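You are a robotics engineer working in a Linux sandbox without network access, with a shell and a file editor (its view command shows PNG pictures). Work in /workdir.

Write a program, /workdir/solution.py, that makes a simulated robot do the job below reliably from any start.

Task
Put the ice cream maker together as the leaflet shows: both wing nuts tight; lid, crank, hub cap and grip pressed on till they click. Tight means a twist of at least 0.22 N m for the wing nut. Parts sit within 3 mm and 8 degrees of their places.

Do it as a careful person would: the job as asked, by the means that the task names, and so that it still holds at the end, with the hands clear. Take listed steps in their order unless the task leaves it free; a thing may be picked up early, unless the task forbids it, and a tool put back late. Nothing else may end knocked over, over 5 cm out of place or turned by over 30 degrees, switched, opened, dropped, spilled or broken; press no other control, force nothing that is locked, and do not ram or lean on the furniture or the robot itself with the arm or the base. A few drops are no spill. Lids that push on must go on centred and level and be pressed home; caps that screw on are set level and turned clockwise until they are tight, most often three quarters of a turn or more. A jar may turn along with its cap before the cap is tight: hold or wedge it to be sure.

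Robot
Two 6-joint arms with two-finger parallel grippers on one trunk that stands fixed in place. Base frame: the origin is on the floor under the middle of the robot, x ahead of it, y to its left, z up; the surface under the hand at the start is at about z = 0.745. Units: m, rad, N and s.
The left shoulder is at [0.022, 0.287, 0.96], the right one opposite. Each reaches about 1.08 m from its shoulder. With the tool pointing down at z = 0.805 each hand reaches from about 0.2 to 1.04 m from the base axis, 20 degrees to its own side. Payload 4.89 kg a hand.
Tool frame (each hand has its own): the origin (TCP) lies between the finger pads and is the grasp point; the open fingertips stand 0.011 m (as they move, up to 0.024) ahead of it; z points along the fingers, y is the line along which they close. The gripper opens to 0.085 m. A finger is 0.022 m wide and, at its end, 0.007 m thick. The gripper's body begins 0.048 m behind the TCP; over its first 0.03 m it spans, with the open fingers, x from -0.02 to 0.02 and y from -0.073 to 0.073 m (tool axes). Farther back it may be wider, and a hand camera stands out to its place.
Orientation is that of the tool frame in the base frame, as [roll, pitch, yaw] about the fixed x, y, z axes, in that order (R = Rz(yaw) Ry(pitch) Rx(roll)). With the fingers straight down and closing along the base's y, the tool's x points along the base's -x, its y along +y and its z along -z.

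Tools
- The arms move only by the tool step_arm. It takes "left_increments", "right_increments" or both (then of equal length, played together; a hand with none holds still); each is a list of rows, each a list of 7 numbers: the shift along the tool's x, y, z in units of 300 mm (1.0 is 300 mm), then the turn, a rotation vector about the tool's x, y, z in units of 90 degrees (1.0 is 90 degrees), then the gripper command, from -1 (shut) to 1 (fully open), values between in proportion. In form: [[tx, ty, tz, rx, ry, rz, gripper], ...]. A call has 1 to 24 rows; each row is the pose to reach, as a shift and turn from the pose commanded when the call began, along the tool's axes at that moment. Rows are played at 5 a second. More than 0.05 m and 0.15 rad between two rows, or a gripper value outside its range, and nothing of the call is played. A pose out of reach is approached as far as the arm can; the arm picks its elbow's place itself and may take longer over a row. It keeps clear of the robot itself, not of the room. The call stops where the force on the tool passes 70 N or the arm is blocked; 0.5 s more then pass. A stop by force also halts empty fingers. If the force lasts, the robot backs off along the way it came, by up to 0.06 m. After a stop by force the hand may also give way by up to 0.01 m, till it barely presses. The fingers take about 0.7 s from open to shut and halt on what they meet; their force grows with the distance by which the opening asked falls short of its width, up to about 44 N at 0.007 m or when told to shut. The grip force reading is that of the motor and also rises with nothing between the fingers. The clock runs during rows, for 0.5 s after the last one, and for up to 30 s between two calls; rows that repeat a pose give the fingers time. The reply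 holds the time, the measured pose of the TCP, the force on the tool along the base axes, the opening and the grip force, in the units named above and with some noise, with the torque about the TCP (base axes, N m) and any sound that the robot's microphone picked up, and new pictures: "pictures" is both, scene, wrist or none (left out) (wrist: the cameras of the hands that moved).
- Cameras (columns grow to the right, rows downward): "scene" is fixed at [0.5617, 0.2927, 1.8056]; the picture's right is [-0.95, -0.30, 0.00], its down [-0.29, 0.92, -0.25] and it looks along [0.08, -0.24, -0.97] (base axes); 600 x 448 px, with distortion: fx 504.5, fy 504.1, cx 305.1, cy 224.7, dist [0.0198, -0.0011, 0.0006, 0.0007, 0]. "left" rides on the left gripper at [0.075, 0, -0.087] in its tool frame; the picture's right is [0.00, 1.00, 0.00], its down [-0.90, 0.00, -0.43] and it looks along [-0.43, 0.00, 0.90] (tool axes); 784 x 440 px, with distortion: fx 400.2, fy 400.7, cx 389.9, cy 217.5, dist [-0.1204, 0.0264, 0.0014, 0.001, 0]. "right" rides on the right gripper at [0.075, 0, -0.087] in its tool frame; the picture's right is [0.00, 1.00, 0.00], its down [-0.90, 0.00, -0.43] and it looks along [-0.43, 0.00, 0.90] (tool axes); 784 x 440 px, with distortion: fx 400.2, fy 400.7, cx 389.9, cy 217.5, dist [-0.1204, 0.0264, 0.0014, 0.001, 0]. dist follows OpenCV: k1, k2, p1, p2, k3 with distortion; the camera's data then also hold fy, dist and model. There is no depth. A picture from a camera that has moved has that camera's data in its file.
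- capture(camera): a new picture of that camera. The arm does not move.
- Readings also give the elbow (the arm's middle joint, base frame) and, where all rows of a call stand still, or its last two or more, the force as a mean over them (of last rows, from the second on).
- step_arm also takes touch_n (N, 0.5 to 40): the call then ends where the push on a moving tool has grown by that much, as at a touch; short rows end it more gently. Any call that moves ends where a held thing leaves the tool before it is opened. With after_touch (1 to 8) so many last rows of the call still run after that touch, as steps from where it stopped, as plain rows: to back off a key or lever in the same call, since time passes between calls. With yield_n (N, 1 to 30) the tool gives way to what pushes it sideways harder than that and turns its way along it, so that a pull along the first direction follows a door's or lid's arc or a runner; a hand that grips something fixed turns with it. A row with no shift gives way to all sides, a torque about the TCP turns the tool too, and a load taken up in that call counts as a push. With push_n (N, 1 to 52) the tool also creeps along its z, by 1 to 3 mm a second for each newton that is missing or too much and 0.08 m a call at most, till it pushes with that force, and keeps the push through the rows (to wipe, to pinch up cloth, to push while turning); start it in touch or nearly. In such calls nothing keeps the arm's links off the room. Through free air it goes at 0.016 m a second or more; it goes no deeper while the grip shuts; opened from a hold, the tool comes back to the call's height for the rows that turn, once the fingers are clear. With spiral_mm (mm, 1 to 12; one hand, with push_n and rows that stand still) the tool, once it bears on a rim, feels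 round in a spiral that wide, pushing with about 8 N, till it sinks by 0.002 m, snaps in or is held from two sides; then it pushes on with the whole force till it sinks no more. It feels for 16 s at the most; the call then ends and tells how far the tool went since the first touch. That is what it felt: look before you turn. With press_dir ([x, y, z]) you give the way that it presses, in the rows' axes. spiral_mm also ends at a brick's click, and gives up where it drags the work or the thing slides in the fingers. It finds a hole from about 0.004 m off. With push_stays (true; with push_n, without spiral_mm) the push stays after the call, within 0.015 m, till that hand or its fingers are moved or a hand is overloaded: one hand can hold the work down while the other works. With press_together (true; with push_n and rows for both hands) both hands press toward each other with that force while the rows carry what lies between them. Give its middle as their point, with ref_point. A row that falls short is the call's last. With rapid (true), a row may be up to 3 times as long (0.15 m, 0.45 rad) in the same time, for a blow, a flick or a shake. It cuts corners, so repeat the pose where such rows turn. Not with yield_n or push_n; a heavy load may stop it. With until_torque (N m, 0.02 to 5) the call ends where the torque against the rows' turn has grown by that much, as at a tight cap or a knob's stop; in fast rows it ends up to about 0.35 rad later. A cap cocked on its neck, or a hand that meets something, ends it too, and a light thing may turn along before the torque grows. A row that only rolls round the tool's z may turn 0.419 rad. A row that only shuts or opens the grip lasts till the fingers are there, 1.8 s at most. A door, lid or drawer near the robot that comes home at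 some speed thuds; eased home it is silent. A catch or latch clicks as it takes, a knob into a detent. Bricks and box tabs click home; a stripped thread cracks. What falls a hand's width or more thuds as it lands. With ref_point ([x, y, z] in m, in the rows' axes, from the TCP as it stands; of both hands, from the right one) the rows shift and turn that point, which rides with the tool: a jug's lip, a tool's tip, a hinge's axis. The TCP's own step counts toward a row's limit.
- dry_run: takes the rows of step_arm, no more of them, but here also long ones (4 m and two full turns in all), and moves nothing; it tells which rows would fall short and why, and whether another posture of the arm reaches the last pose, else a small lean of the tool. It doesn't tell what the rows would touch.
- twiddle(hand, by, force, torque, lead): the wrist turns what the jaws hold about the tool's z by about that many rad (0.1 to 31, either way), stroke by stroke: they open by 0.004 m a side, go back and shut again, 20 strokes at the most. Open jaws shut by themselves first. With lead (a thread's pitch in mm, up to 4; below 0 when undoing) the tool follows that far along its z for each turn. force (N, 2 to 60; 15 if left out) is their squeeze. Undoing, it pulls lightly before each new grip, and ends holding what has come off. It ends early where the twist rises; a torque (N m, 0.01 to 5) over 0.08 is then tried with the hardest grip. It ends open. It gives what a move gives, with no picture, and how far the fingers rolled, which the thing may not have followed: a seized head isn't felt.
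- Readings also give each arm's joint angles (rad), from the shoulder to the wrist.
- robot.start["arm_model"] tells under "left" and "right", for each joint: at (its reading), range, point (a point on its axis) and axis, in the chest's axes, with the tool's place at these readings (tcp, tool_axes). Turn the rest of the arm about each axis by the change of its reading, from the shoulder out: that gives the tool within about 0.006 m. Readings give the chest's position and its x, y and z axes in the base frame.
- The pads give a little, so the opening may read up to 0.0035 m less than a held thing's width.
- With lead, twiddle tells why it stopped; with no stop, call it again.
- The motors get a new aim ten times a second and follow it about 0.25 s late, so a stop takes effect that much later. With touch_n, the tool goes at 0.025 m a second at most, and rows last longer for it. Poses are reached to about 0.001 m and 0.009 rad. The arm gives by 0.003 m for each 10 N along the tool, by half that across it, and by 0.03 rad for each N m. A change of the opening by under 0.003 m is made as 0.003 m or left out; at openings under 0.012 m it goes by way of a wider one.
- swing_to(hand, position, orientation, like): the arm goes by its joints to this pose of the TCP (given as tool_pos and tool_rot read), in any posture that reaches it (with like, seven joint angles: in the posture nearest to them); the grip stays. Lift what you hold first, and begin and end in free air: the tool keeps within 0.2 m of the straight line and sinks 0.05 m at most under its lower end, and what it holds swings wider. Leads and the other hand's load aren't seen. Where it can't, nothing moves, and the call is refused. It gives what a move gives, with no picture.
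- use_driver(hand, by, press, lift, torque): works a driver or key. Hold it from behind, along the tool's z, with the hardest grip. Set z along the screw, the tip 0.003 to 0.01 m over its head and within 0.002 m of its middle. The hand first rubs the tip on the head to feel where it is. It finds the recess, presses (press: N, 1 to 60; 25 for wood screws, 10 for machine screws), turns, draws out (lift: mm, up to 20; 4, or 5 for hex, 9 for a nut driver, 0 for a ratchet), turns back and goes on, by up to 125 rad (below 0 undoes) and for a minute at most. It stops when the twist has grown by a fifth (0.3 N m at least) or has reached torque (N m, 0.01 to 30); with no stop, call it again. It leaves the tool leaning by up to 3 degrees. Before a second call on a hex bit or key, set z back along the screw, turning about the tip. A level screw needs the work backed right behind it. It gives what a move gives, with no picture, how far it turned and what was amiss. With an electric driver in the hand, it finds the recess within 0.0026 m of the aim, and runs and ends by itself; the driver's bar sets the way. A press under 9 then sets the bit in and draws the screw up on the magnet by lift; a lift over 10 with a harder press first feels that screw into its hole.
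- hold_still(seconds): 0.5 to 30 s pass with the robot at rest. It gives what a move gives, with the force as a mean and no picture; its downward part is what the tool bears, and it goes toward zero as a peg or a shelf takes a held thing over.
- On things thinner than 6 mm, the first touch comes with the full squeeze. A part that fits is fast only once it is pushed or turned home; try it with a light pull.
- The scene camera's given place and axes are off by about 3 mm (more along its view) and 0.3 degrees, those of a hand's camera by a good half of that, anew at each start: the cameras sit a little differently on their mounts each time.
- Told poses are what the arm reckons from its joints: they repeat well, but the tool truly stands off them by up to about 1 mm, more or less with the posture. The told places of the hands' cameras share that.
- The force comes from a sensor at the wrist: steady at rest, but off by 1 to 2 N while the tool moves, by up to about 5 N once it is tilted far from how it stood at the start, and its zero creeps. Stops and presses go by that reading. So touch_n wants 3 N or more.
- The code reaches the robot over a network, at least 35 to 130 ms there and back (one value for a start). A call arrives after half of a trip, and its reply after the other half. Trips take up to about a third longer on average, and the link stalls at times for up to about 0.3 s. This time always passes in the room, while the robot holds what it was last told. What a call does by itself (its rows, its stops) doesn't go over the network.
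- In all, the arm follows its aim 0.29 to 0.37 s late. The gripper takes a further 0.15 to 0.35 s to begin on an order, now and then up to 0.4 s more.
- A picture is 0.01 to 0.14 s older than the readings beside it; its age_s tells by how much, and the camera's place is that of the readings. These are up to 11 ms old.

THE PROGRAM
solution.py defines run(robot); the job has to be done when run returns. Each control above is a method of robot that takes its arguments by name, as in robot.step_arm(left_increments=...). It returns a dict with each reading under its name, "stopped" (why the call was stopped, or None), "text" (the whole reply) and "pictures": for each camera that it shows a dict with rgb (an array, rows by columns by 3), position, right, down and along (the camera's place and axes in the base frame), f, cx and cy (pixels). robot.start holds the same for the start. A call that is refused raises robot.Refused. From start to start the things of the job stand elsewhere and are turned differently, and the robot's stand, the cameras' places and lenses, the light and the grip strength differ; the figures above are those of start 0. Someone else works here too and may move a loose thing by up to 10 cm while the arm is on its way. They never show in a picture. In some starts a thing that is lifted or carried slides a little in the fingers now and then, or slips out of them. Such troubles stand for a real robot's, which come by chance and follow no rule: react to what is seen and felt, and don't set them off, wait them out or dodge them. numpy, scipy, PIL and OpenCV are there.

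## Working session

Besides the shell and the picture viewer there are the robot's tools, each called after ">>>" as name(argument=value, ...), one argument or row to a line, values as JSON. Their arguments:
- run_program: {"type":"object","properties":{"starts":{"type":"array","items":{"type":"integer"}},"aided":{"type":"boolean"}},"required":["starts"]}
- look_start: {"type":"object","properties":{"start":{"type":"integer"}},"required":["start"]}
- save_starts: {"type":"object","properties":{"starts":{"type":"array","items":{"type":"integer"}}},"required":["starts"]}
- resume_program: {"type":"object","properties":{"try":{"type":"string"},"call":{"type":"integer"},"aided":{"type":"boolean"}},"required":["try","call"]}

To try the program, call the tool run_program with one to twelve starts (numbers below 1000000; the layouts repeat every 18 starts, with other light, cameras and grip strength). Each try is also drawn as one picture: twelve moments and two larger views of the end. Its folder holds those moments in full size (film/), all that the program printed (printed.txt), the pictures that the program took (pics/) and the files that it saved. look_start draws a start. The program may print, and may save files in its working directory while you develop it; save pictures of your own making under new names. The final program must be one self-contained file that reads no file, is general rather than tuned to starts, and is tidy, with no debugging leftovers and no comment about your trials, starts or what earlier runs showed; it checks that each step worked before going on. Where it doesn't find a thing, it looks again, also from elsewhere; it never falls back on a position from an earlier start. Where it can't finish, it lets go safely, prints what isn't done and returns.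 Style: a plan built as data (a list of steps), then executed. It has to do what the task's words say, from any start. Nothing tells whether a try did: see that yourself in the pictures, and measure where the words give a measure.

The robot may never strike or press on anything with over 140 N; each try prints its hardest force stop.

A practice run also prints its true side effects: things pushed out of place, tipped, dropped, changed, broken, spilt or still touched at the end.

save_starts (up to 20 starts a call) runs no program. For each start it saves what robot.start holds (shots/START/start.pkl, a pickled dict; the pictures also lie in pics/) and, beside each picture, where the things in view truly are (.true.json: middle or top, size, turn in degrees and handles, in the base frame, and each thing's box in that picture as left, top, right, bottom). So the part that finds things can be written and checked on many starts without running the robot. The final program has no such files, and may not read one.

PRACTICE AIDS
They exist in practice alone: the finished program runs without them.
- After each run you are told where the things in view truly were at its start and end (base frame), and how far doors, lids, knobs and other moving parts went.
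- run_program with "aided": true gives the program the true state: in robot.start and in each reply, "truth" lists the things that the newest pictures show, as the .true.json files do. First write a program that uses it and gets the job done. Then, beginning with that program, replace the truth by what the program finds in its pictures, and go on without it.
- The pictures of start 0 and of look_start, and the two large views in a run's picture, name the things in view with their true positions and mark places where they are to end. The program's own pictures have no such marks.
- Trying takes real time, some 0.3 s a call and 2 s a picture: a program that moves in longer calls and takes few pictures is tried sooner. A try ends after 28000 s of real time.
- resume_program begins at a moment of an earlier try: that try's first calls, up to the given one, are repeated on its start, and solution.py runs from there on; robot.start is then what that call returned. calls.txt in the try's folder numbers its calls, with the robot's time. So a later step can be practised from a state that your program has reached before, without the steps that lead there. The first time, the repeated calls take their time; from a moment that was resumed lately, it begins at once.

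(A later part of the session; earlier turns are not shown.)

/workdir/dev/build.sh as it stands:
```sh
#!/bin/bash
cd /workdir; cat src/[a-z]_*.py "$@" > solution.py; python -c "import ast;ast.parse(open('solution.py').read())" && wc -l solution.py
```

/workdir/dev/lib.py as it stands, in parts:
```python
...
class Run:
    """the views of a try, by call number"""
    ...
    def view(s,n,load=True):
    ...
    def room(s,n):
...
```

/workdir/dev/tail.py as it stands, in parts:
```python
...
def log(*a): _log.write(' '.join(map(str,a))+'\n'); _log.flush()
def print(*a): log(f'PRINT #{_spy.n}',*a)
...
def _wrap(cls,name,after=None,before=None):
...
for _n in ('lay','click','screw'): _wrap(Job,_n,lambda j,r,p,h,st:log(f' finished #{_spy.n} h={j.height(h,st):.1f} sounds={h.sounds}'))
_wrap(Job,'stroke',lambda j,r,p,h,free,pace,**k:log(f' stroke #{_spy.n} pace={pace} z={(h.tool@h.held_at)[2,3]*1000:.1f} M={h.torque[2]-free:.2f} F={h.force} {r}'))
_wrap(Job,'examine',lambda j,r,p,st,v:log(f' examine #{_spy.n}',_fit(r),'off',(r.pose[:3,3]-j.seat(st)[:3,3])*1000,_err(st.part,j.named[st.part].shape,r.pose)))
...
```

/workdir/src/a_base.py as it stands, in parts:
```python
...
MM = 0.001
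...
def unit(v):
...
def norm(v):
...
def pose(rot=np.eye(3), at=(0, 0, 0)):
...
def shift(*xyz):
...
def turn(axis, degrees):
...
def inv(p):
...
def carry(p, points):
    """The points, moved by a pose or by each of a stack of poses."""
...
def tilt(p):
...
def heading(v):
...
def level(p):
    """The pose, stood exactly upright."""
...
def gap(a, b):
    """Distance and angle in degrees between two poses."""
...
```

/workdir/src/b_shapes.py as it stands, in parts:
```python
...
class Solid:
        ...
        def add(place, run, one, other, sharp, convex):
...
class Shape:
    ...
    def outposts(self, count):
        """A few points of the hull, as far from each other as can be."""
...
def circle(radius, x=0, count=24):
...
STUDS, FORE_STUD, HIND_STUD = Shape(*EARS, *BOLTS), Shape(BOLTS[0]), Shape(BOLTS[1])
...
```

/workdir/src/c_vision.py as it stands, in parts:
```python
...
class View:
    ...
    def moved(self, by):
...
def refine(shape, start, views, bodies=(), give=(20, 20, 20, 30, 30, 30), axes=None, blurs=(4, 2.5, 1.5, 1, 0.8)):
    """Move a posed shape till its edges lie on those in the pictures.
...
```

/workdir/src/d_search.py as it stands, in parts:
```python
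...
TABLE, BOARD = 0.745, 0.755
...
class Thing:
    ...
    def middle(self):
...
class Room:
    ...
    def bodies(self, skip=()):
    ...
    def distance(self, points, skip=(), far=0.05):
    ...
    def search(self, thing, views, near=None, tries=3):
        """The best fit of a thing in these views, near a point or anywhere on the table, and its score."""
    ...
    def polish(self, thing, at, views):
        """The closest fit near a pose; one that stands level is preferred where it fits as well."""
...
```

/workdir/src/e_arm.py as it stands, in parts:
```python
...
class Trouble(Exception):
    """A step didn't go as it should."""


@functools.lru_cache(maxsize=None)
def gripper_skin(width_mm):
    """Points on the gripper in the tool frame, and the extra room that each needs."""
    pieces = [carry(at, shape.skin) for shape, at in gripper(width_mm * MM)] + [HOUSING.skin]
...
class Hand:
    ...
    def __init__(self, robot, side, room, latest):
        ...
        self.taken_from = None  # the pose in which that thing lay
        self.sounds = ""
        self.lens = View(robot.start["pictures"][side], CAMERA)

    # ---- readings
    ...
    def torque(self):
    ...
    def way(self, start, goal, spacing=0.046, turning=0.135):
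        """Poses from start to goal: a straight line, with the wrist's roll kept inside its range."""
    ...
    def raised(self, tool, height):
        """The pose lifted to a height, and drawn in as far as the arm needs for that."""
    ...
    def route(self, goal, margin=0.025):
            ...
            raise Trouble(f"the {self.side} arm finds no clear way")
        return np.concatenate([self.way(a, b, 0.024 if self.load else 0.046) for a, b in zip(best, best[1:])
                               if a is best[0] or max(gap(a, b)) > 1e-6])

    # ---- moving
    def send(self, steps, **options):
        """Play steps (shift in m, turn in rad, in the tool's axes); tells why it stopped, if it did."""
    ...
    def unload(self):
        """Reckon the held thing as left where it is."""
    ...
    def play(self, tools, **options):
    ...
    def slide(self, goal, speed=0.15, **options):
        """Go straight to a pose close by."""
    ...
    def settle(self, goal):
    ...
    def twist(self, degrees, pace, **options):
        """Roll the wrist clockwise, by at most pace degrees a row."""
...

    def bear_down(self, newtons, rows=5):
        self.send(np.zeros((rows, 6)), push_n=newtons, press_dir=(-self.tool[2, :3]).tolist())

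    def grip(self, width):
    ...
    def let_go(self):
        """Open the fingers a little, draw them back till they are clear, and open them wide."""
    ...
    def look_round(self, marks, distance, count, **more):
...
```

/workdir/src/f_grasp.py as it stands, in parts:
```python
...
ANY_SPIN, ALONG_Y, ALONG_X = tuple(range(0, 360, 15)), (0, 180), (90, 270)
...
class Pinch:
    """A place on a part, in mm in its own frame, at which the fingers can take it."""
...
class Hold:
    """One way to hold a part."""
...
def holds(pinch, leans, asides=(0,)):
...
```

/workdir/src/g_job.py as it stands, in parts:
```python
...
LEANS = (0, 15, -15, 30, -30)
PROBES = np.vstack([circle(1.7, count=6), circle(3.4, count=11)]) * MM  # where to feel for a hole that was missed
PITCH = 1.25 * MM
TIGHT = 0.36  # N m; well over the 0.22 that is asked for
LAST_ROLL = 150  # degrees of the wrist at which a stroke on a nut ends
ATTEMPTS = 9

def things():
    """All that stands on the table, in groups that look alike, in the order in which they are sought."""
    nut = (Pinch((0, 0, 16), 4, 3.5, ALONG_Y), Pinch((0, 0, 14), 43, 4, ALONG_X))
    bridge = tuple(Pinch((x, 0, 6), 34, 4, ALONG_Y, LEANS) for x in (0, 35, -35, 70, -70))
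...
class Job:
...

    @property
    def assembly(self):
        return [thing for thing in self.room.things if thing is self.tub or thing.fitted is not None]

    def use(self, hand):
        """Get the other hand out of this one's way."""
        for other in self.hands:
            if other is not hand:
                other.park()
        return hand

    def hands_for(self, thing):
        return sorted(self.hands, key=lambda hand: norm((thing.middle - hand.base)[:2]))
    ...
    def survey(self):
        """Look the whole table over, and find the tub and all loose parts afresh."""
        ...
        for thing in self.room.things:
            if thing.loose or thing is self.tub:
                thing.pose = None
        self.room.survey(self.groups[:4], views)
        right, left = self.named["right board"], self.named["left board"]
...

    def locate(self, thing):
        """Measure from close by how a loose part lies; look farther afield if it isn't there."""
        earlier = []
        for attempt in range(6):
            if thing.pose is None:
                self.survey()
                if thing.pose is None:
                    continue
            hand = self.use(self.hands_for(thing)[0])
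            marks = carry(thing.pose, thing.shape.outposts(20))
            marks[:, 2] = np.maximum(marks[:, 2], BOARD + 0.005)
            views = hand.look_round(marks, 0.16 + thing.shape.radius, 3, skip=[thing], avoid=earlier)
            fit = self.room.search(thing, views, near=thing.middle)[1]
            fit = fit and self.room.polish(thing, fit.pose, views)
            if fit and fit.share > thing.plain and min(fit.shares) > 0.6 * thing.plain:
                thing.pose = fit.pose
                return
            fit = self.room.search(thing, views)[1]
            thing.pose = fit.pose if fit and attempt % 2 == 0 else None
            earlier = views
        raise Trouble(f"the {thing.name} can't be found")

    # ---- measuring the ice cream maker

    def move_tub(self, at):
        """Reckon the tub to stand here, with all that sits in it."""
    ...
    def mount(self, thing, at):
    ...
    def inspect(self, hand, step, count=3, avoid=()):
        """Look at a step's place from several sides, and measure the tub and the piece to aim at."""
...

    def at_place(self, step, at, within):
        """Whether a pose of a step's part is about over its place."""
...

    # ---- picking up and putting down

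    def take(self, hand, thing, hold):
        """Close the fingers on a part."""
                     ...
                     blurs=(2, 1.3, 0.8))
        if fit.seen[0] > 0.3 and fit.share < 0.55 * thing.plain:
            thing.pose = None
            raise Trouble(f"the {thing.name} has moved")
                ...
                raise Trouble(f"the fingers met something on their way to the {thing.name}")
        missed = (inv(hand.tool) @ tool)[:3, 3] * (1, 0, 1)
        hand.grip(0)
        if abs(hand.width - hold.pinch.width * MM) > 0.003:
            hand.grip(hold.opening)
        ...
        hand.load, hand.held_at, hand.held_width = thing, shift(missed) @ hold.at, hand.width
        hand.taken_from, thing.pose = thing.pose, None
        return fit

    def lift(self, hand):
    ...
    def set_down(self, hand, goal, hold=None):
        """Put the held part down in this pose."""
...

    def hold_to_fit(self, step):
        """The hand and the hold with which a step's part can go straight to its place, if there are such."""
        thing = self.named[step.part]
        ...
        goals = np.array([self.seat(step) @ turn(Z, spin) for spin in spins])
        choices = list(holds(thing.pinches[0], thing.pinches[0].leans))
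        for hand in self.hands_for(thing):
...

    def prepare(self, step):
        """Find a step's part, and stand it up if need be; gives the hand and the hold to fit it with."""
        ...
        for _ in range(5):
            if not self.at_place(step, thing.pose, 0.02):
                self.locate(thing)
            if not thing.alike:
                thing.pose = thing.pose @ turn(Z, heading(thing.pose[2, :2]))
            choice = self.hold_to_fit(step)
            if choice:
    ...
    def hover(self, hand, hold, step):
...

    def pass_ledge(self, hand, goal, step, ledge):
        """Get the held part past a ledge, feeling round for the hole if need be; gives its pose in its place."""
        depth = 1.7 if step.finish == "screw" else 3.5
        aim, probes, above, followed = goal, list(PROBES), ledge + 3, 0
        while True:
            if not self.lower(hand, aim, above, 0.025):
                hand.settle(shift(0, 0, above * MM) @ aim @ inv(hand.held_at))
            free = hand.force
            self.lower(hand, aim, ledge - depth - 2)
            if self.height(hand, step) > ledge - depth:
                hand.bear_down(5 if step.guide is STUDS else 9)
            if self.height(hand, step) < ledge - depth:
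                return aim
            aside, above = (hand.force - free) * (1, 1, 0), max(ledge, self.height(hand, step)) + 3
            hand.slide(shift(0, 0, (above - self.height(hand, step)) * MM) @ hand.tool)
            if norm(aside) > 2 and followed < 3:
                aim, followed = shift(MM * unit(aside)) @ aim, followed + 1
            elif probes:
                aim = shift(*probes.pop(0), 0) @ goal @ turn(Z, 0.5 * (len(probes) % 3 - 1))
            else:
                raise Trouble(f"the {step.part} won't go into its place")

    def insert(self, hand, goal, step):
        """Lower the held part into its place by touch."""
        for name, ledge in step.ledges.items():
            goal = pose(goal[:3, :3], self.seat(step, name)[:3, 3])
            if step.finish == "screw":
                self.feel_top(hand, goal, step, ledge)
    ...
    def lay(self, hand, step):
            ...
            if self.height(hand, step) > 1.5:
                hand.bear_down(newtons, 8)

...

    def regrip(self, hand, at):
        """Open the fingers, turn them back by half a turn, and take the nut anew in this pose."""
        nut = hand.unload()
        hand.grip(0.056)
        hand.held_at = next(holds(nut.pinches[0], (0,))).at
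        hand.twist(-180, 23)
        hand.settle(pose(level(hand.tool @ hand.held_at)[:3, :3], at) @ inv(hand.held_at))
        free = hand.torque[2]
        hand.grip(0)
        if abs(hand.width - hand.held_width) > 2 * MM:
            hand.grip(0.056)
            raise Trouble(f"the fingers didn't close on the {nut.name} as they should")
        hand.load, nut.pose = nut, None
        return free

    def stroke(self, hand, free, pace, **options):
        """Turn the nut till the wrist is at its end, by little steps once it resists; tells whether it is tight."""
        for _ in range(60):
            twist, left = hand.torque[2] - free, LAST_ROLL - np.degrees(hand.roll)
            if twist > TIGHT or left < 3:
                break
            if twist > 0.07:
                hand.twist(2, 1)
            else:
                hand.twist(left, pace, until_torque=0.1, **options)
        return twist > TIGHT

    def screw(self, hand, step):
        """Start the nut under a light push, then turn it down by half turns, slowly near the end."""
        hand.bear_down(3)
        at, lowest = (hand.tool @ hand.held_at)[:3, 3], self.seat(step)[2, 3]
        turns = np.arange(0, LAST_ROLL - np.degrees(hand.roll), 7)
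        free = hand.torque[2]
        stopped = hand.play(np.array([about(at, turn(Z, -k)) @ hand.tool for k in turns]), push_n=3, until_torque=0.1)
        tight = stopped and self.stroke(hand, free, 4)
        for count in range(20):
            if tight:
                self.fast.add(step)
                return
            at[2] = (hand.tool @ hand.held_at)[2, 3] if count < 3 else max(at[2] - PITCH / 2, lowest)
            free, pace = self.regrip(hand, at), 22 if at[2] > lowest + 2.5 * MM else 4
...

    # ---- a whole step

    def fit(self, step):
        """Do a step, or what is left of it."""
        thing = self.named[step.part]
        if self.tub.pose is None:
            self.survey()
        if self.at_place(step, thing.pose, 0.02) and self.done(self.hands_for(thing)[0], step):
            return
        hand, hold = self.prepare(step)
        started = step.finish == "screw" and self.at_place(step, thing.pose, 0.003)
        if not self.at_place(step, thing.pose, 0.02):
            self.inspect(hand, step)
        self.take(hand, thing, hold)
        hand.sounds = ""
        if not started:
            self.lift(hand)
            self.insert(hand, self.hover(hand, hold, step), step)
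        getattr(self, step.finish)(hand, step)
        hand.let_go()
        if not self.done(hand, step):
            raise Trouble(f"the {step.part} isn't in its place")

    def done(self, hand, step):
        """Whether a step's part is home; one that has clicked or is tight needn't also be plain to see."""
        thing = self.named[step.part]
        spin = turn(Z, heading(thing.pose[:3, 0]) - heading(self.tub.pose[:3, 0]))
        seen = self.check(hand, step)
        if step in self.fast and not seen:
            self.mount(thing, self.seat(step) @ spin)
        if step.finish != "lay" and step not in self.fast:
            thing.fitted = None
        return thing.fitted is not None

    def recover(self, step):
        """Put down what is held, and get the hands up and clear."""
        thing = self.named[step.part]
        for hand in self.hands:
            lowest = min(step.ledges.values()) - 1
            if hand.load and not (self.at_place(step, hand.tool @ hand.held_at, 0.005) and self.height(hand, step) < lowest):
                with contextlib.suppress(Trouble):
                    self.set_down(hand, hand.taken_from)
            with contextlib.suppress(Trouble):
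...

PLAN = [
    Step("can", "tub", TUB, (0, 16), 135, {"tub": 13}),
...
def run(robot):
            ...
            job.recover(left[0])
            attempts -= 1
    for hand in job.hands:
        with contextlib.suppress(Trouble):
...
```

```bash
cd /workdir; python - <<'EOF'
import re
p='src/e_arm.py'; s=open(p).read()
s=s.replace('''        return np.concatenate([self.way(a, b, 0.024 if self.load else 0.046) for a, b in zip(best, best[1:])
                               if a is best[0] or max(gap(a, b)) > 1e-6])
''','''        return np.concatenate([self.way(a, b, self.spacing(a, b)) for a, b in zip(best, best[1:])
                               if a is best[0] or max(gap(a, b)) > 1e-6])

    def spacing(self, start, goal):
        """How far to go in a row: least when coming down among the things."""
        if goal[2, 3] < min(1.0, start[2, 3] - 0.01):
            return min(0.018 * gap(start, goal)[0] / (start[2, 3] - goal[2, 3]), 0.024)
        return 0.024 if self.load else 0.046
''')
s=s.replace('''    def bear_down(self, newtons, rows=5):
        self.send(np.zeros((rows, 6)), push_n=newtons, press_dir=(-self.tool[2, :3]).tolist())
''','''    def bear_down(self, newtons, shifts=np.zeros((6, 3))):
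        """Push straight down, while making level shifts."""
        self.send(np.c_[shifts @ self.tool[:3, :3], 0 * shifts], push_n=newtons, press_dir=(-self.tool[2, :3]).tolist())

    def tare(self):
        """Take the readings of a hand that touches nothing."""
        self.idle = self.force, self.torque

    def ease(self):
        """Give way sideways, till the hand no longer drags at what it holds."""
        for _ in range(4):
            if norm(self.drag) > 2.5:
                self.slide(shift(min(0.2 * norm(self.drag), 1) * MM * unit(self.drag)) @ self.tool)
''')
s=s.replace('''    @property
    def roll(self):''','''    @property
    def drag(self):
        """The level part of the force that things put on the hand."""
        return (self.force - self.idle[0]) * (1, 1, 0)

    @property
    def resistance(self):
        """The torque against a clockwise turn."""
        return (self.torque - self.idle[1])[2]

    @property
    def roll(self):''')
s=s.replace('''        self.sounds = ""
''','''        self.sounds = ""
        self.idle = np.zeros(3), np.zeros(3)  # the readings of force and torque in free air
''')
open(p,'w').write(s)

p='src/g_job.py'; s=open(p).read()
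def cut(a,b,new):
    global s
    i=s.index(a); j=s.index(b,i); s=s[:i]+new+s[j:]
s=s.replace('''PITCH = 1.25 * MM
TIGHT = 0.36  # N m; well over the 0.22 that is asked for
''','''WIGGLE = np.array([turn(Z, 50 * k)[:3, 0] * min(k, 48 - 2 * k) * 0.135 * MM for k in range(1, 25)])  # a spiral, out and in
PITCH = 1.25 * MM
TIGHT, TIGHT_ENOUGH = 0.34, 0.27  # N m: the twist to aim at, and the least to accept; 0.22 is asked for
''').replace("ATTEMPTS = 9","ATTEMPTS = 7")
s=s.replace("Pinch((0, 0, 14), 43, 4, ALONG_X))","Pinch((0, 0, 14), 43, 5, ALONG_X))")
s=s.replace("            if thing.loose or thing is self.tub:\n","            if thing is self.tub or thing.loose and thing.fitted is None:\n")
cut("    def locate(self","    # ---- measuring",'''    def locate(self, thing):
        """Measure from close by how a loose part lies; look farther afield if it isn't there."""
        earlier, surveys = [], 0
        for attempt in range(8):
            if thing.pose is None and surveys < 3:
                self.survey()
                surveys += 1
            if thing.pose is None:
                continue
            marks = carry(thing.pose, thing.shape.outposts(20))
            marks[:, 2] = np.maximum(marks[:, 2], BOARD + 0.005)
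            views = []
            for hand in self.hands_for(thing):
                with contextlib.suppress(Trouble):
                    views = views or self.use(hand).look_round(marks, 0.16 + thing.shape.radius, 3, skip=[thing], avoid=earlier)
            fit = views and self.room.search(thing, views, near=thing.middle)[1]
            fit = fit and self.room.polish(thing, fit.pose, views)
            if fit and fit.share > thing.plain and min(fit.shares) > 0.6 * thing.plain:
                thing.pose = fit.pose
                return
            fit = views and not earlier and self.room.search(thing, views)[1]
            thing.pose, earlier = (fit.pose, views) if fit else (None, [])
        raise Lost(f"the {thing.name} can't be found")

''')
cut("    def at_place(self","    # ---- picking",'''    def at_place(self, step, at, within=0.02):
        """Whether a pose of a step's part is about over its place."""
        return at is not None and norm((at - self.seat(step))[:2, 3]) < within

    def engaged(self, step, at):
        """Whether a step's part in this pose is past all that it could catch on."""
        return self.at_place(step, at, 0.005) and (at - self.seat(step))[2, 3] < (min(step.ledges.values()) - 1) * MM

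    def seated(self, step, at):
        off, alike = inv(self.seat(step)) @ at, self.named[step.part].alike
        period = 360 / alike if alike and step.finish != "screw" else 1
        askew = abs((heading(off[:3, 0]) + period / 2) % period - period / 2)
        return norm(off[:3, 3]) < 2.7 * MM and max(tilt(off), askew) < 6

    def examine(self, step, views):
        """The best fit of a part that is in or on its place."""
        thing, seat = self.named[step.part], self.seat(step)
        spin = heading(thing.pose[:3, 0]) - heading(seat[:3, 0])
        spins = range(0, 180, 20) if step.finish == "screw" and step not in self.fast else [0]
        starts = [shift(0, 0, up * MM) @ seat @ turn(Z, spin + more) for up in (0, 5, *step.ledges.values()) for more in spins]
        fits = [refine(thing.shape, start, views, self.room.bodies([thing]), (2, 2, 2, 2, 2, 5))
                for start in [*starts, thing.pose]]
        return max(fits, key=lambda fit: fit.share + 0.05 * (fit is fits[0]))

    def check(self, hand, step):
        """See how a part sits that was left at its place; if it isn't plain to see, go by how it was felt to sit."""
        thing, views = self.named[step.part], []
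        for count in (2, 3):
            views = self.inspect(hand, step, count, views)
            fit = self.examine(step, views)
            seen = fit.share > 0.8 * thing.plain
            if seen and self.seated(step, fit.pose):
                break
        if seen:
            self.mount(thing, fit.pose)
        elif not self.engaged(step, thing.pose):
            thing.pose = thing.fitted = None

    def gauge(self, hand, hold, view):
        """See in a picture whether the part has slid down or swung in the fingers, and reckon with it if so."""
        thing, tool = hand.load, view.eye @ inv(hand.lens.eye)
        bare = copy.copy(view)
        bare.riders = view.riders[:-1]
        believed, down = tool @ hand.held_at, unit(tool[2, 1] * tool[:3, 1] - Z)
        pivot = pose(np.c_[np.cross(tool[:3, 1], down), tool[:3, 1], down], carry(believed, np.array([hold.pinch.at]) * MM)[0])
        lever = carry(inv(pivot) @ believed, thing.shape.middle[None])[0, 0]
        swings = (0, -8, -16, -28) if abs(lever) > 0.015 else (0,)
        fits = [refine(thing.shape, pivot @ shift(0, 0, slid * MM) @ turn(Y, swung * np.sign(lever)) @ inv(pivot) @ believed,
                       [bare], self.room.bodies(), (0.05, 0.05, 3, 0.02, 5 if thing.shape.radius > 0.04 else 0.02, 0.02), pivot)
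                for slid in np.arange(0, min(thing.shape.radius / MM / 2, 34), 4) for swung in swings]
        best = max(fits, key=lambda fit: fit.share + 0.08 * (fit is fits[0]))
        length, degrees = gap(pivot, best.pose @ inv(believed) @ pivot)
        if length > 2.5 * MM or degrees > 3:
            hand.held_at = inv(tool) @ best.pose
        return best

''')
s=s.replace("        hand.taken_from, thing.pose = thing.pose, None\n","        hand.taken_from, thing.pose, thing.fitted = thing.pose, None, None\n")
s=s.replace("        missed = (inv(hand.tool) @ tool)[:3, 3] * (1, 0, 1)\n","        missed = (inv(hand.tool) @ tool)[:3, 3] * (1, 0, 1)\n        hand.tare()\n")
s=s.replace("            thing.pose = None\n            raise Trouble(f\"the {thing.name} has moved\")","            thing.pose = thing.fitted = None\n            raise Trouble(f\"the {thing.name} has moved\")")
s=s.replace("        if fit.seen[0] > 0.3 and fit.share < 0.55 * thing.plain:\n","        if fit.seen[0] > 0.3 and fit.share < 0.55 * thing.plain and thing.fitted is None:\n").replace("            thing.pose = thing.fitted = None\n            raise Trouble(f\"the {thing.name} has moved\")","            thing.pose = None\n            raise Trouble(f\"the {thing.name} has moved\")")
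s=s.replace("            if not self.at_place(step, thing.pose, 0.02):\n                self.locate(thing)","            if thing.fitted is None:\n                self.locate(thing)")
cut("    def pass_ledge(self","    def insert(",'''    def pass_ledge(self, hand, goal, step, ledge):
        """Get the held part past a ledge, feeling round for the hole if need be; gives its pose in its place."""
        past = ledge - (1.7 if step.finish == "screw" else 3.5)
        aim, probes, above, followed = goal, list(PROBES), ledge + 3, 0
        while True:
            if not self.lower(hand, aim, above, 0.025):
                hand.settle(shift(0, 0, above * MM) @ aim @ inv(hand.held_at))
            hand.tare()
            self.lower(hand, aim, past - 2)
            if self.height(hand, step) > past:
                hand.bear_down(5 if step.guide is STUDS else 8)
            aside = hand.drag
            if self.height(hand, step) > past:
                hand.bear_down(4, WIGGLE)
            if self.height(hand, step) < past:
                hand.ease()
                return pose(aim[:3, :3], (*(hand.tool @ hand.held_at)[:2, 3], aim[2, 3]))
            above = max(ledge, self.height(hand, step)) + 3
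            hand.slide(shift(0, 0, (above - self.height(hand, step)) * MM) @ hand.tool)
            if norm(aside) > 2.5 and followed < 2:
                aim, followed = shift(1.5 * MM * unit(aside)) @ aim, followed + 1
            elif probes:
                aim = shift(*probes.pop(0), 0) @ goal @ turn(Z, 0.5 * (len(probes) % 3 - 1))
            else:
                raise Trouble(f"the {step.part} won't go into its place")

''')
s=s.replace("PROBES = np.vstack([circle(1.7, count=6), circle(3.4, count=11)]) * MM","PROBES = circle(3, count=6) * MM")
s=s.replace("hand.bear_down(newtons, 8)","hand.bear_down(newtons)")
cut("    def regrip(self","    # ---- a whole step",'''    def regrip(self, hand, at):
        """Open the fingers, turn them back, and take the nut by the ends of its wings; at is where it stands."""
        nut = hand.unload()
        choices = [level(nut.pose) @ inv(hold.at) for hold in holds(nut.pinches[1], (0,))]
        back = 180 if hand.width > 0.02 else 270 if np.degrees(hand.roll) > 270 - LAST_ROLL else 90
        hand.grip(0.058)
        hand.twist(-back, 23)
        hand.held_at = next(holds(nut.pinches[1], (0,))).at
        hand.settle(pose(level(hand.tool @ hand.held_at)[:3, :3], at) @ inv(hand.held_at))
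        hand.tare()
        hand.grip(0)
        if abs(hand.width - nut.pinches[1].width * MM) > 3.5 * MM:
            hand.grip(0.058)
            raise Trouble(f"the fingers didn't close on the {nut.name} as they should")
        hand.load, hand.held_width, nut.pose = nut, hand.width, None
        hand.ease()

    def tighten(self, hand):
        """Twist the nut on by little steps while it resists; tells whether it is tight."""
        twists = []
        while np.degrees(hand.roll) < LAST_ROLL + 16 and (len(twists) < 8 or twists[-1] > 0.09):
            hand.twist(3, 1.5)
            twists.append(hand.resistance)
            stalled = len(twists) > 5 and twists[-6] > max(0.12, twists[-1] - 0.03)
            if twists[-1] > TIGHT or stalled and twists[-1] > TIGHT_ENOUGH:
                return True
            if stalled:
                raise Trouble("the tub turns along with the nut")
        return False

    def stroke(self, hand, **options):
        """Turn the nut till the wrist is at its end; tells whether it is tight."""
        for _ in range(12):
            left = LAST_ROLL - np.degrees(hand.roll)
            if left < 5:
                break
            if (hand.resistance > 0.12 or hand.twist(min(left, 95), 8, until_torque=0.1, **options)) and self.tighten(hand):
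                return True
            hand.ease()
        return False

    def screw(self, hand, step):
        """Start the nut under a light push, then turn it down by half turns."""
        hand.bear_down(3)
        height = self.height(hand, step) * MM
        for count in range(24):
            start, roll = hand.tool[:2, 3], hand.roll
            if self.stroke(hand, **({"push_n": 3} if count < 2 else {})):
                self.fast.add(step)
                return
            height = max(height - PITCH * (hand.roll - roll) / (2 * np.pi), 0)
            self.regrip(hand, (*(start + hand.tool[:2, 3]) / 2, self.seat(step)[2, 3] + height))
        raise Trouble(f"the {step.part} doesn't get tight")

''')
s=s.replace("        choices = [level(nut.pose) @ inv(hold.at) for hold in holds(nut.pinches[1], (0,))]\n","")
cut("    def fit(self, step)","PLAN = [",'''    def fit(self, step):
        """Do a step, or what is left of it."""
        thing = self.named[step.part]
        if self.tub.pose is None:
            self.survey()
        if thing.fitted is not None and self.done(self.hands_for(thing)[0], step):
            return
        started = step.finish == "screw" and self.engaged(step, thing.pose)
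        hand, hold = self.prepare(step, started)
        if thing.fitted is None:
            self.inspect(hand, step)
        self.take(hand, thing, hold)
        hand.sounds = ""
        if not started:
            self.lift(hand)
            self.insert(hand, self.hover(hand, hold, step), step)
        getattr(self, step.finish)(hand, step)
        hand.let_go()
        self.mount(thing, thing.pose)
        if not self.done(hand, step):
            raise Trouble(f"the {step.part} isn't in its place")

    def done(self, hand, step):
        """Whether a step's part is home: seen in its place, and clicked or tight where it has to be."""
        thing = self.named[step.part]
        self.check(hand, step)
        if thing.pose is None or not (self.seated(step, thing.pose) if step.finish == "lay" else step in self.fast):
            return False
        self.mount(thing, level(pose(thing.pose[:3, :3], (*thing.pose[:2, 3], self.seat(step)[2, 3]))))
        return True

    def recover(self, step):
        """Put down what is held, and get the hands up and clear."""
        thing = self.named[step.part]
        for hand in self.hands:
            with contextlib.suppress(Trouble):
                if hand.load and not self.engaged(step, hand.tool @ hand.held_at):
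                    self.set_down(hand, hand.taken_from)
            with contextlib.suppress(Trouble):
                if hand.load:
                    hand.slide(shift(0, 0, TABLE - hand.tool[2, 3]) @ hand.tool, 0.025, touch_n=4)
            with contextlib.suppress(Trouble):
                if hand.tool[2, 3] < 1.04 or hand.jaw < 1:
                    hand.let_go()
                    hand.play(hand.way(hand.tool, hand.raised(hand.tool, 1.06)))
        if self.at_place(step, thing.pose):
            self.mount(thing, thing.pose)
        elif thing.pose is not None and self.room.distance(carry(thing.pose, thing.shape.hull), [thing]).min() > 0.008:
            thing.pose = None


''')
s=s.replace('''    def hold_to_fit(self, step):
        """The hand and the hold with which a step's part can go straight to its place, if there are such."""''','''    def hold_to_fit(self, step, pinch):
        """The hand and the hold with which a step's part can go straight to its place, if there are such."""''')
s=s.replace("choices = list(holds(thing.pinches[0], thing.pinches[0].leans))","choices = list(holds(pinch, pinch.leans))")
s=s.replace("def prepare(self, step):","def prepare(self, step, started=False):").replace("choice = self.hold_to_fit(step)","choice = self.hold_to_fit(step, thing.pinches[started])")
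s=s.replace("            attempts -= 1\n","            attempts = 0 if isinstance(trouble, Lost) else attempts - 1\n")
open(p,'w').write(s)
p='src/e_arm.py'; s=open(p).read()
s=s.replace('''    """A step didn't go as it should."""
''','''    """A step didn't go as it should."""


class Lost(Trouble):
    """A part is nowhere to be seen."""
''')
open(p,'w').write(s)
p='dev/tail.py'; s=open(p).read()
s=s.replace("""_wrap(Job,'stroke',lambda j,r,p,h,free,pace,**k:log(f' stroke #{_spy.n} pace={pace} z={(h.tool@h.held_at)[2,3]*1000:.1f} M={h.torque[2]-free:.2f} F={h.force} {r}'))""",
"""_wrap(Job,'stroke',lambda j,r,p,h,**k:log(f' stroke #{_spy.n} p={(h.tool@h.held_at)[:3,3]*1000} M={h.resistance:.2f} F={h.force} w={h.width*1000:.1f} {r}'))
_tw=[]
_wrap(Hand,'twist',lambda h,r,p,d,*a,**k:_tw.append(round(float(h.resistance),2)) if d==3 else None)
_wrap(Job,'tighten',lambda j,r,p,h:log(f' tighten #{_spy.n} {_tw} {r}'),lambda *a:_tw.clear())""")
open(p,'w').write(s)
EOF
dev/build.sh dev/tail.py; cat dev/lib.py dev/fake.py dev/par.sh
```

```text
1990 solution.py
"""load the program's modules into one namespace, plus tools for looking at fits"""
import sys,pickle,glob,json,time,os
sys.path.insert(0,'/workdir')
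for _f in sorted(glob.glob('/workdir/src/[a-z]_*.py')): exec(compile(open(_f).read(),_f,'exec'))
from montage import montage
np.set_printoptions(precision=4,suppress=True,linewidth=170)
def eye_of(p):
    U,_,V=np.linalg.svd(np.array([p['right'],p['down'],p['along']]).T); return pose(U@V,p['position'])
def view_of(p,w=0.085,hand=True):
    e=eye_of(p); T=e@inv(CAMERA)
    return View(p,e,[(s,T@a) for s,a in gripper(w)] if hand else [])
def overlay(view,items,size=500,bodies=(),pad=1.25,centre=None,rad=None):
    s,a=items[0]; c=carry(a,s.middle[None]) if centre is None else np.array([centre]); px=view.project(c)[0]
    r=(s.radius if rad is None else rad)*pad*view.focal[0]/max(0.03,((c[0]-view.eye[:3,3])@view.eye[:3,2])); k=size/2/r
    M=np.array([[k,0,size/2-k*px[0]],[0,k,size/2-k*px[1]]])
    im=cv2.warpAffine(np.uint8(view.rgb[:,:,::-1]),M,(size,size),flags=cv2.INTER_CUBIC)
    for (s,a),col in zip(items,[(0,255,0),(255,0,255),(255,255,0)]*5):
        C=Contour(s,a,view,bodies,most=400)
        for p in C.pixels:
            q=M@np.r_[p,1]; cv2.circle(im,(int(q[0]*16),int(q[1]*16)),14,col,-1,cv2.LINE_AA,4)
    return im[::-1,::-1].copy()
SH={'ice cream maker tub':TUB,'cream can':CAN,'dasher':DASHER,'freezer bridge':BRIDGE,'shaft bushing':BUSHING,'cream can lid':LID,'wing nut':NUT,'freezer crank':CRANK,'hub cap':CAP,'crank grip':GRIP,'second ice cream maker parts board':RAIL_BOARD,'first ice cream maker parts board':PEG_BOARD,'ice cream maker leaflet':LEAFLET}
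def true_pose(t):
    s=SH[t['name']]; R=turn(Z,t['yaw'])
    if t['tilt']>60: R=R@turn(X,t['tilt'])
    return shift(t['centre'])@R@shift(-s.middle)
def desc(s,a): return f"c={np.round(carry(a,s.middle[None])[0],4)} yaw={heading(a[:3,0]):.1f} tilt={tilt(a):.1f}"
def dview(p,eye,w=0.085):
    T=eye_of(p)@inv(CAMERA)
    return View(p,eye,[(s,T@a) for s,a in gripper(w)])
def dataset(st): return pickle.load(open(f'/workdir/data/{st}.pkl','rb'))
def survey_views(d,scene=True):
    vs=[dview(p,e) for h in('left','right') for p,e in d['survey'][h]]
    return vs+([View(d['scene'],eye_of(d['scene']))] if scene else [])
class Run:
    """the views of a try, by call number"""
    def __init__(s,run,st):
        s.dir=glob.glob(f'/workdir/runs/{int(run):03d}_start{st}')[0]; s.v={d['n']:d for d in pickle.load(open(s.dir+'/views.pkl','rb'))}
        s.f=dict(zip(sorted(s.v),sorted([f for f in glob.glob(s.dir+'/pics/*.png') if '/000_' not in f and 'scene' not in f],key=lambda f:int(os.path.basename(f).split('_')[0]))))
        s.lens={d['side']:(d['lens'],d['tuning']) for d in s.v.values()}
    def view(s,n,load=True):
        d=s.v[n]; f=s.f[n]; p=json.load(open(f[:-3]+'json')); p['rgb']=cv2.imread(f)[:,:,::-1]
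        tool=d['eye']@inv(d['lens']); lens,tuning=s.lens[d['side']]; S={t.name:t.shape for g in things() for t in g}
        riders=[(a,tool@b) for a,b in gripper(d['width'])]+([(S[d['load']],tool@d['held'])] if load and d['load'] else [])
        v=View(p,tool@lens,riders,tuning); v.tool=tool; return v
    def room(s,n):
        room=Room([t for g in things() for t in g]); room.top=s.v[max(s.v)]['top']; room.named={t.name:t for t in room.things}
        for t in room.things: t.pose=s.v[n]['poses'][t.name]
        return room
    def upto(s,n,k=3): return [s.view(m) for m in [m for m in sorted(s.v) if m<=n][-k:]]
"""a stand-in robot that only follows the rows, to try the planning offline"""
from lib import *
class Fake:
    class Refused(Exception): pass
    def __init__(s,st):
        s.start=pickle.load(open(f'/workdir/shots/{st}/start.pkl','rb'))
        s.start['truth']=[t for f in glob.glob(f'/workdir/shots/{st}/pics/*.true.json') for t in json.load(open(f))['things']]
        s.r={k:v for k,v in s.start.items() if k not in('pictures','truth')}; s.calls=0
    def T(s,h): return pose(Rotation.from_euler('xyz',s.r[h+'_tool_rot']).as_matrix(),s.r[h+'_tool_pos'])
    def step_arm(s,**k):
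        for h in('left','right'):
            rows=k.get(h+'_increments')
            if rows:
                assert len(rows)<=24; T=s.T(h); prev=np.eye(4)
                for r in rows:
                    D=pose(Rotation.from_rotvec(np.array(r[3:6])*np.pi/2).as_matrix(),np.array(r[:3])*0.3)
                    d,a=gap(prev,D); assert d<0.05 and a<8.59,(d,a); prev=D
                T=T@D; s.r[h+'_tool_pos']=T[:3,3]; s.r[h+'_tool_rot']=Rotation.from_matrix(T[:3,:3]).as_euler('xyz')
                s.r[h+'_gripper_width']=(rows[-1][6]+1)*0.0425
                s.r['time_s']=round(s.r['time_s']+0.2*len(rows)+0.6,1); s.calls+=1
        return dict(s.r)
    def capture(s,camera):
        p=dict(s.start['pictures'][camera])
        if camera!='scene':
            e=s.T(camera)@CAMERA; p.update(position=e[:3,3],right=e[:3,0],down=e[:3,1],along=e[:3,2])
        return {'pictures':{camera:p}}
#!/bin/bash
export OMP_NUM_THREADS=1 OPENBLAS_NUM_THREADS=1
(python $1 18 19 20 21 22 23 24 25 26 > /tmp/o1 2>&1 &  python $1 27 28 29 30 31 32 33 34 35 > /tmp/o2 2>&1; wait); cat /tmp/o1 /tmp/o2
```

```bash
cd /workdir; cat > dev/g2.py <<'EOF'
"""replay gauge on logged views"""
from lib import *
import types,re
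run=int(sys.argv[1])
for st in map(int,sys.argv[2:]):
    R=Run(run,st); out=[]
    for n in [int(m) for m in re.findall(r' gauge #(\d+)',open(R.dir+'/log.txt').read())][:14]:
        d=R.v[n]; room=R.room(n); v=R.view(n); th=room.named[d['load']]
        hand=types.SimpleNamespace(load=th,held_at=d['held'],lens=types.SimpleNamespace(eye=R.lens[d['side']][0]))
        pin=min(th.pinches,key=lambda p:norm(carry(d['held'],np.array([p.at])*MM)[0]))
        t0=time.time(); f=Job.gauge(types.SimpleNamespace(room=room),hand,Hold(pin,None,0),v)
        got=inv(v.tool)@f.pose; p=np.array([pin.at])*MM
        out.append(f"{n}{th.name.split()[-1][:3]}:{f.share:.2f},{(carry(got,p)-carry(d['held'],p))[0,2]*1000:.1f},{gap(got,d['held'])[1]:.0f}{'!' if hand.held_at is not d['held'] else ''}")
    print(st,' '.join(out))
EOF
OMP_NUM_THREADS=1 python dev/g2.py 18 55 59 57 64 66 71
```

```text
55 47can:0.57,0.1,1 83das:0.59,23.2,1! 120lid:0.51,0.5,1 163bri:0.68,-0.9,0 200bus:0.83,3.3,0! 346bus:0.79,-0.9,0 479bus:0.81,-0.5,0 625bus:0.80,-0.9,0 683nut:0.47,-0.3,0
59 48can:0.53,0.6,1 130das:0.55,0.3,0 164lid:0.55,0.2,0 202bri:0.70,-0.8,0 237bus:0.80,-0.9,0 367bus:0.78,-0.7,0 405nut:0.44,-0.2,0
57 48can:0.57,0.8,0 82das:0.60,-1.9,0 117lid:0.48,-0.9,1 159bri:0.64,-0.4,1 194bus:0.73,-1.6,0 234nut:0.47,-1.6,0 496nut:0.43,-3.0,0!
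64 48can:0.61,0.4,0 81das:0.60,-1.0,0 118lid:0.59,-0.1,0 160bri:0.66,1.1,1 195bus:0.76,0.6,0 234nut:0.48,-2.1,0 486nut:0.46,-2.0,0 546nut:0.52,-1.7,0 579nut:0.55,-1.5,0 612nut:0.51,-1.2,0
66 48can:0.60,-0.3,0 81das:0.55,-0.8,0 117lid:0.51,0.3,1 157bri:0.78,-1.8,1 193bus:0.66,1.0,0 231nut:0.52,-0.9,0 477nut:0.47,0.3,0
71 48can:0.62,0.2,0 84das:0.59,-0.4,0 127lid:0.51,-0.2,0 166bri:0.80,-0.2,0 202bus:0.72,-1.6,0 342nut:0.45,-3.2,0! 508nut:0.36,-0.4,0 531nut:0.66,0.1,0 552nut:0.62,-0.3,0 573nut:0.62,-0.5,0 594nut:0.61,-0.5,0 617nut:0.62,-0.4,0 638nut:0.62,-0.0,0 659nut:0.63,-0.6,0
```

```bash
cd /workdir; python - <<'EOF'
p='src/g_job.py'; s=open(p).read()
s=s.replace('''        length, degrees = gap(pivot, best.pose @ inv(believed) @ pivot)
        if length > 2.5 * MM or degrees > 3:
''','''        moved = inv(pivot) @ best.pose @ inv(believed) @ pivot
        if moved[2, 3] > 2.2 * MM or tilt(moved) > 3:
''')
s=s.replace("ATTEMPTS = 7","ATTEMPTS = 4")
open(p,'w').write(s)
EOF
dev/build.sh dev/tail.py
```

```text
1990 solution.py
```

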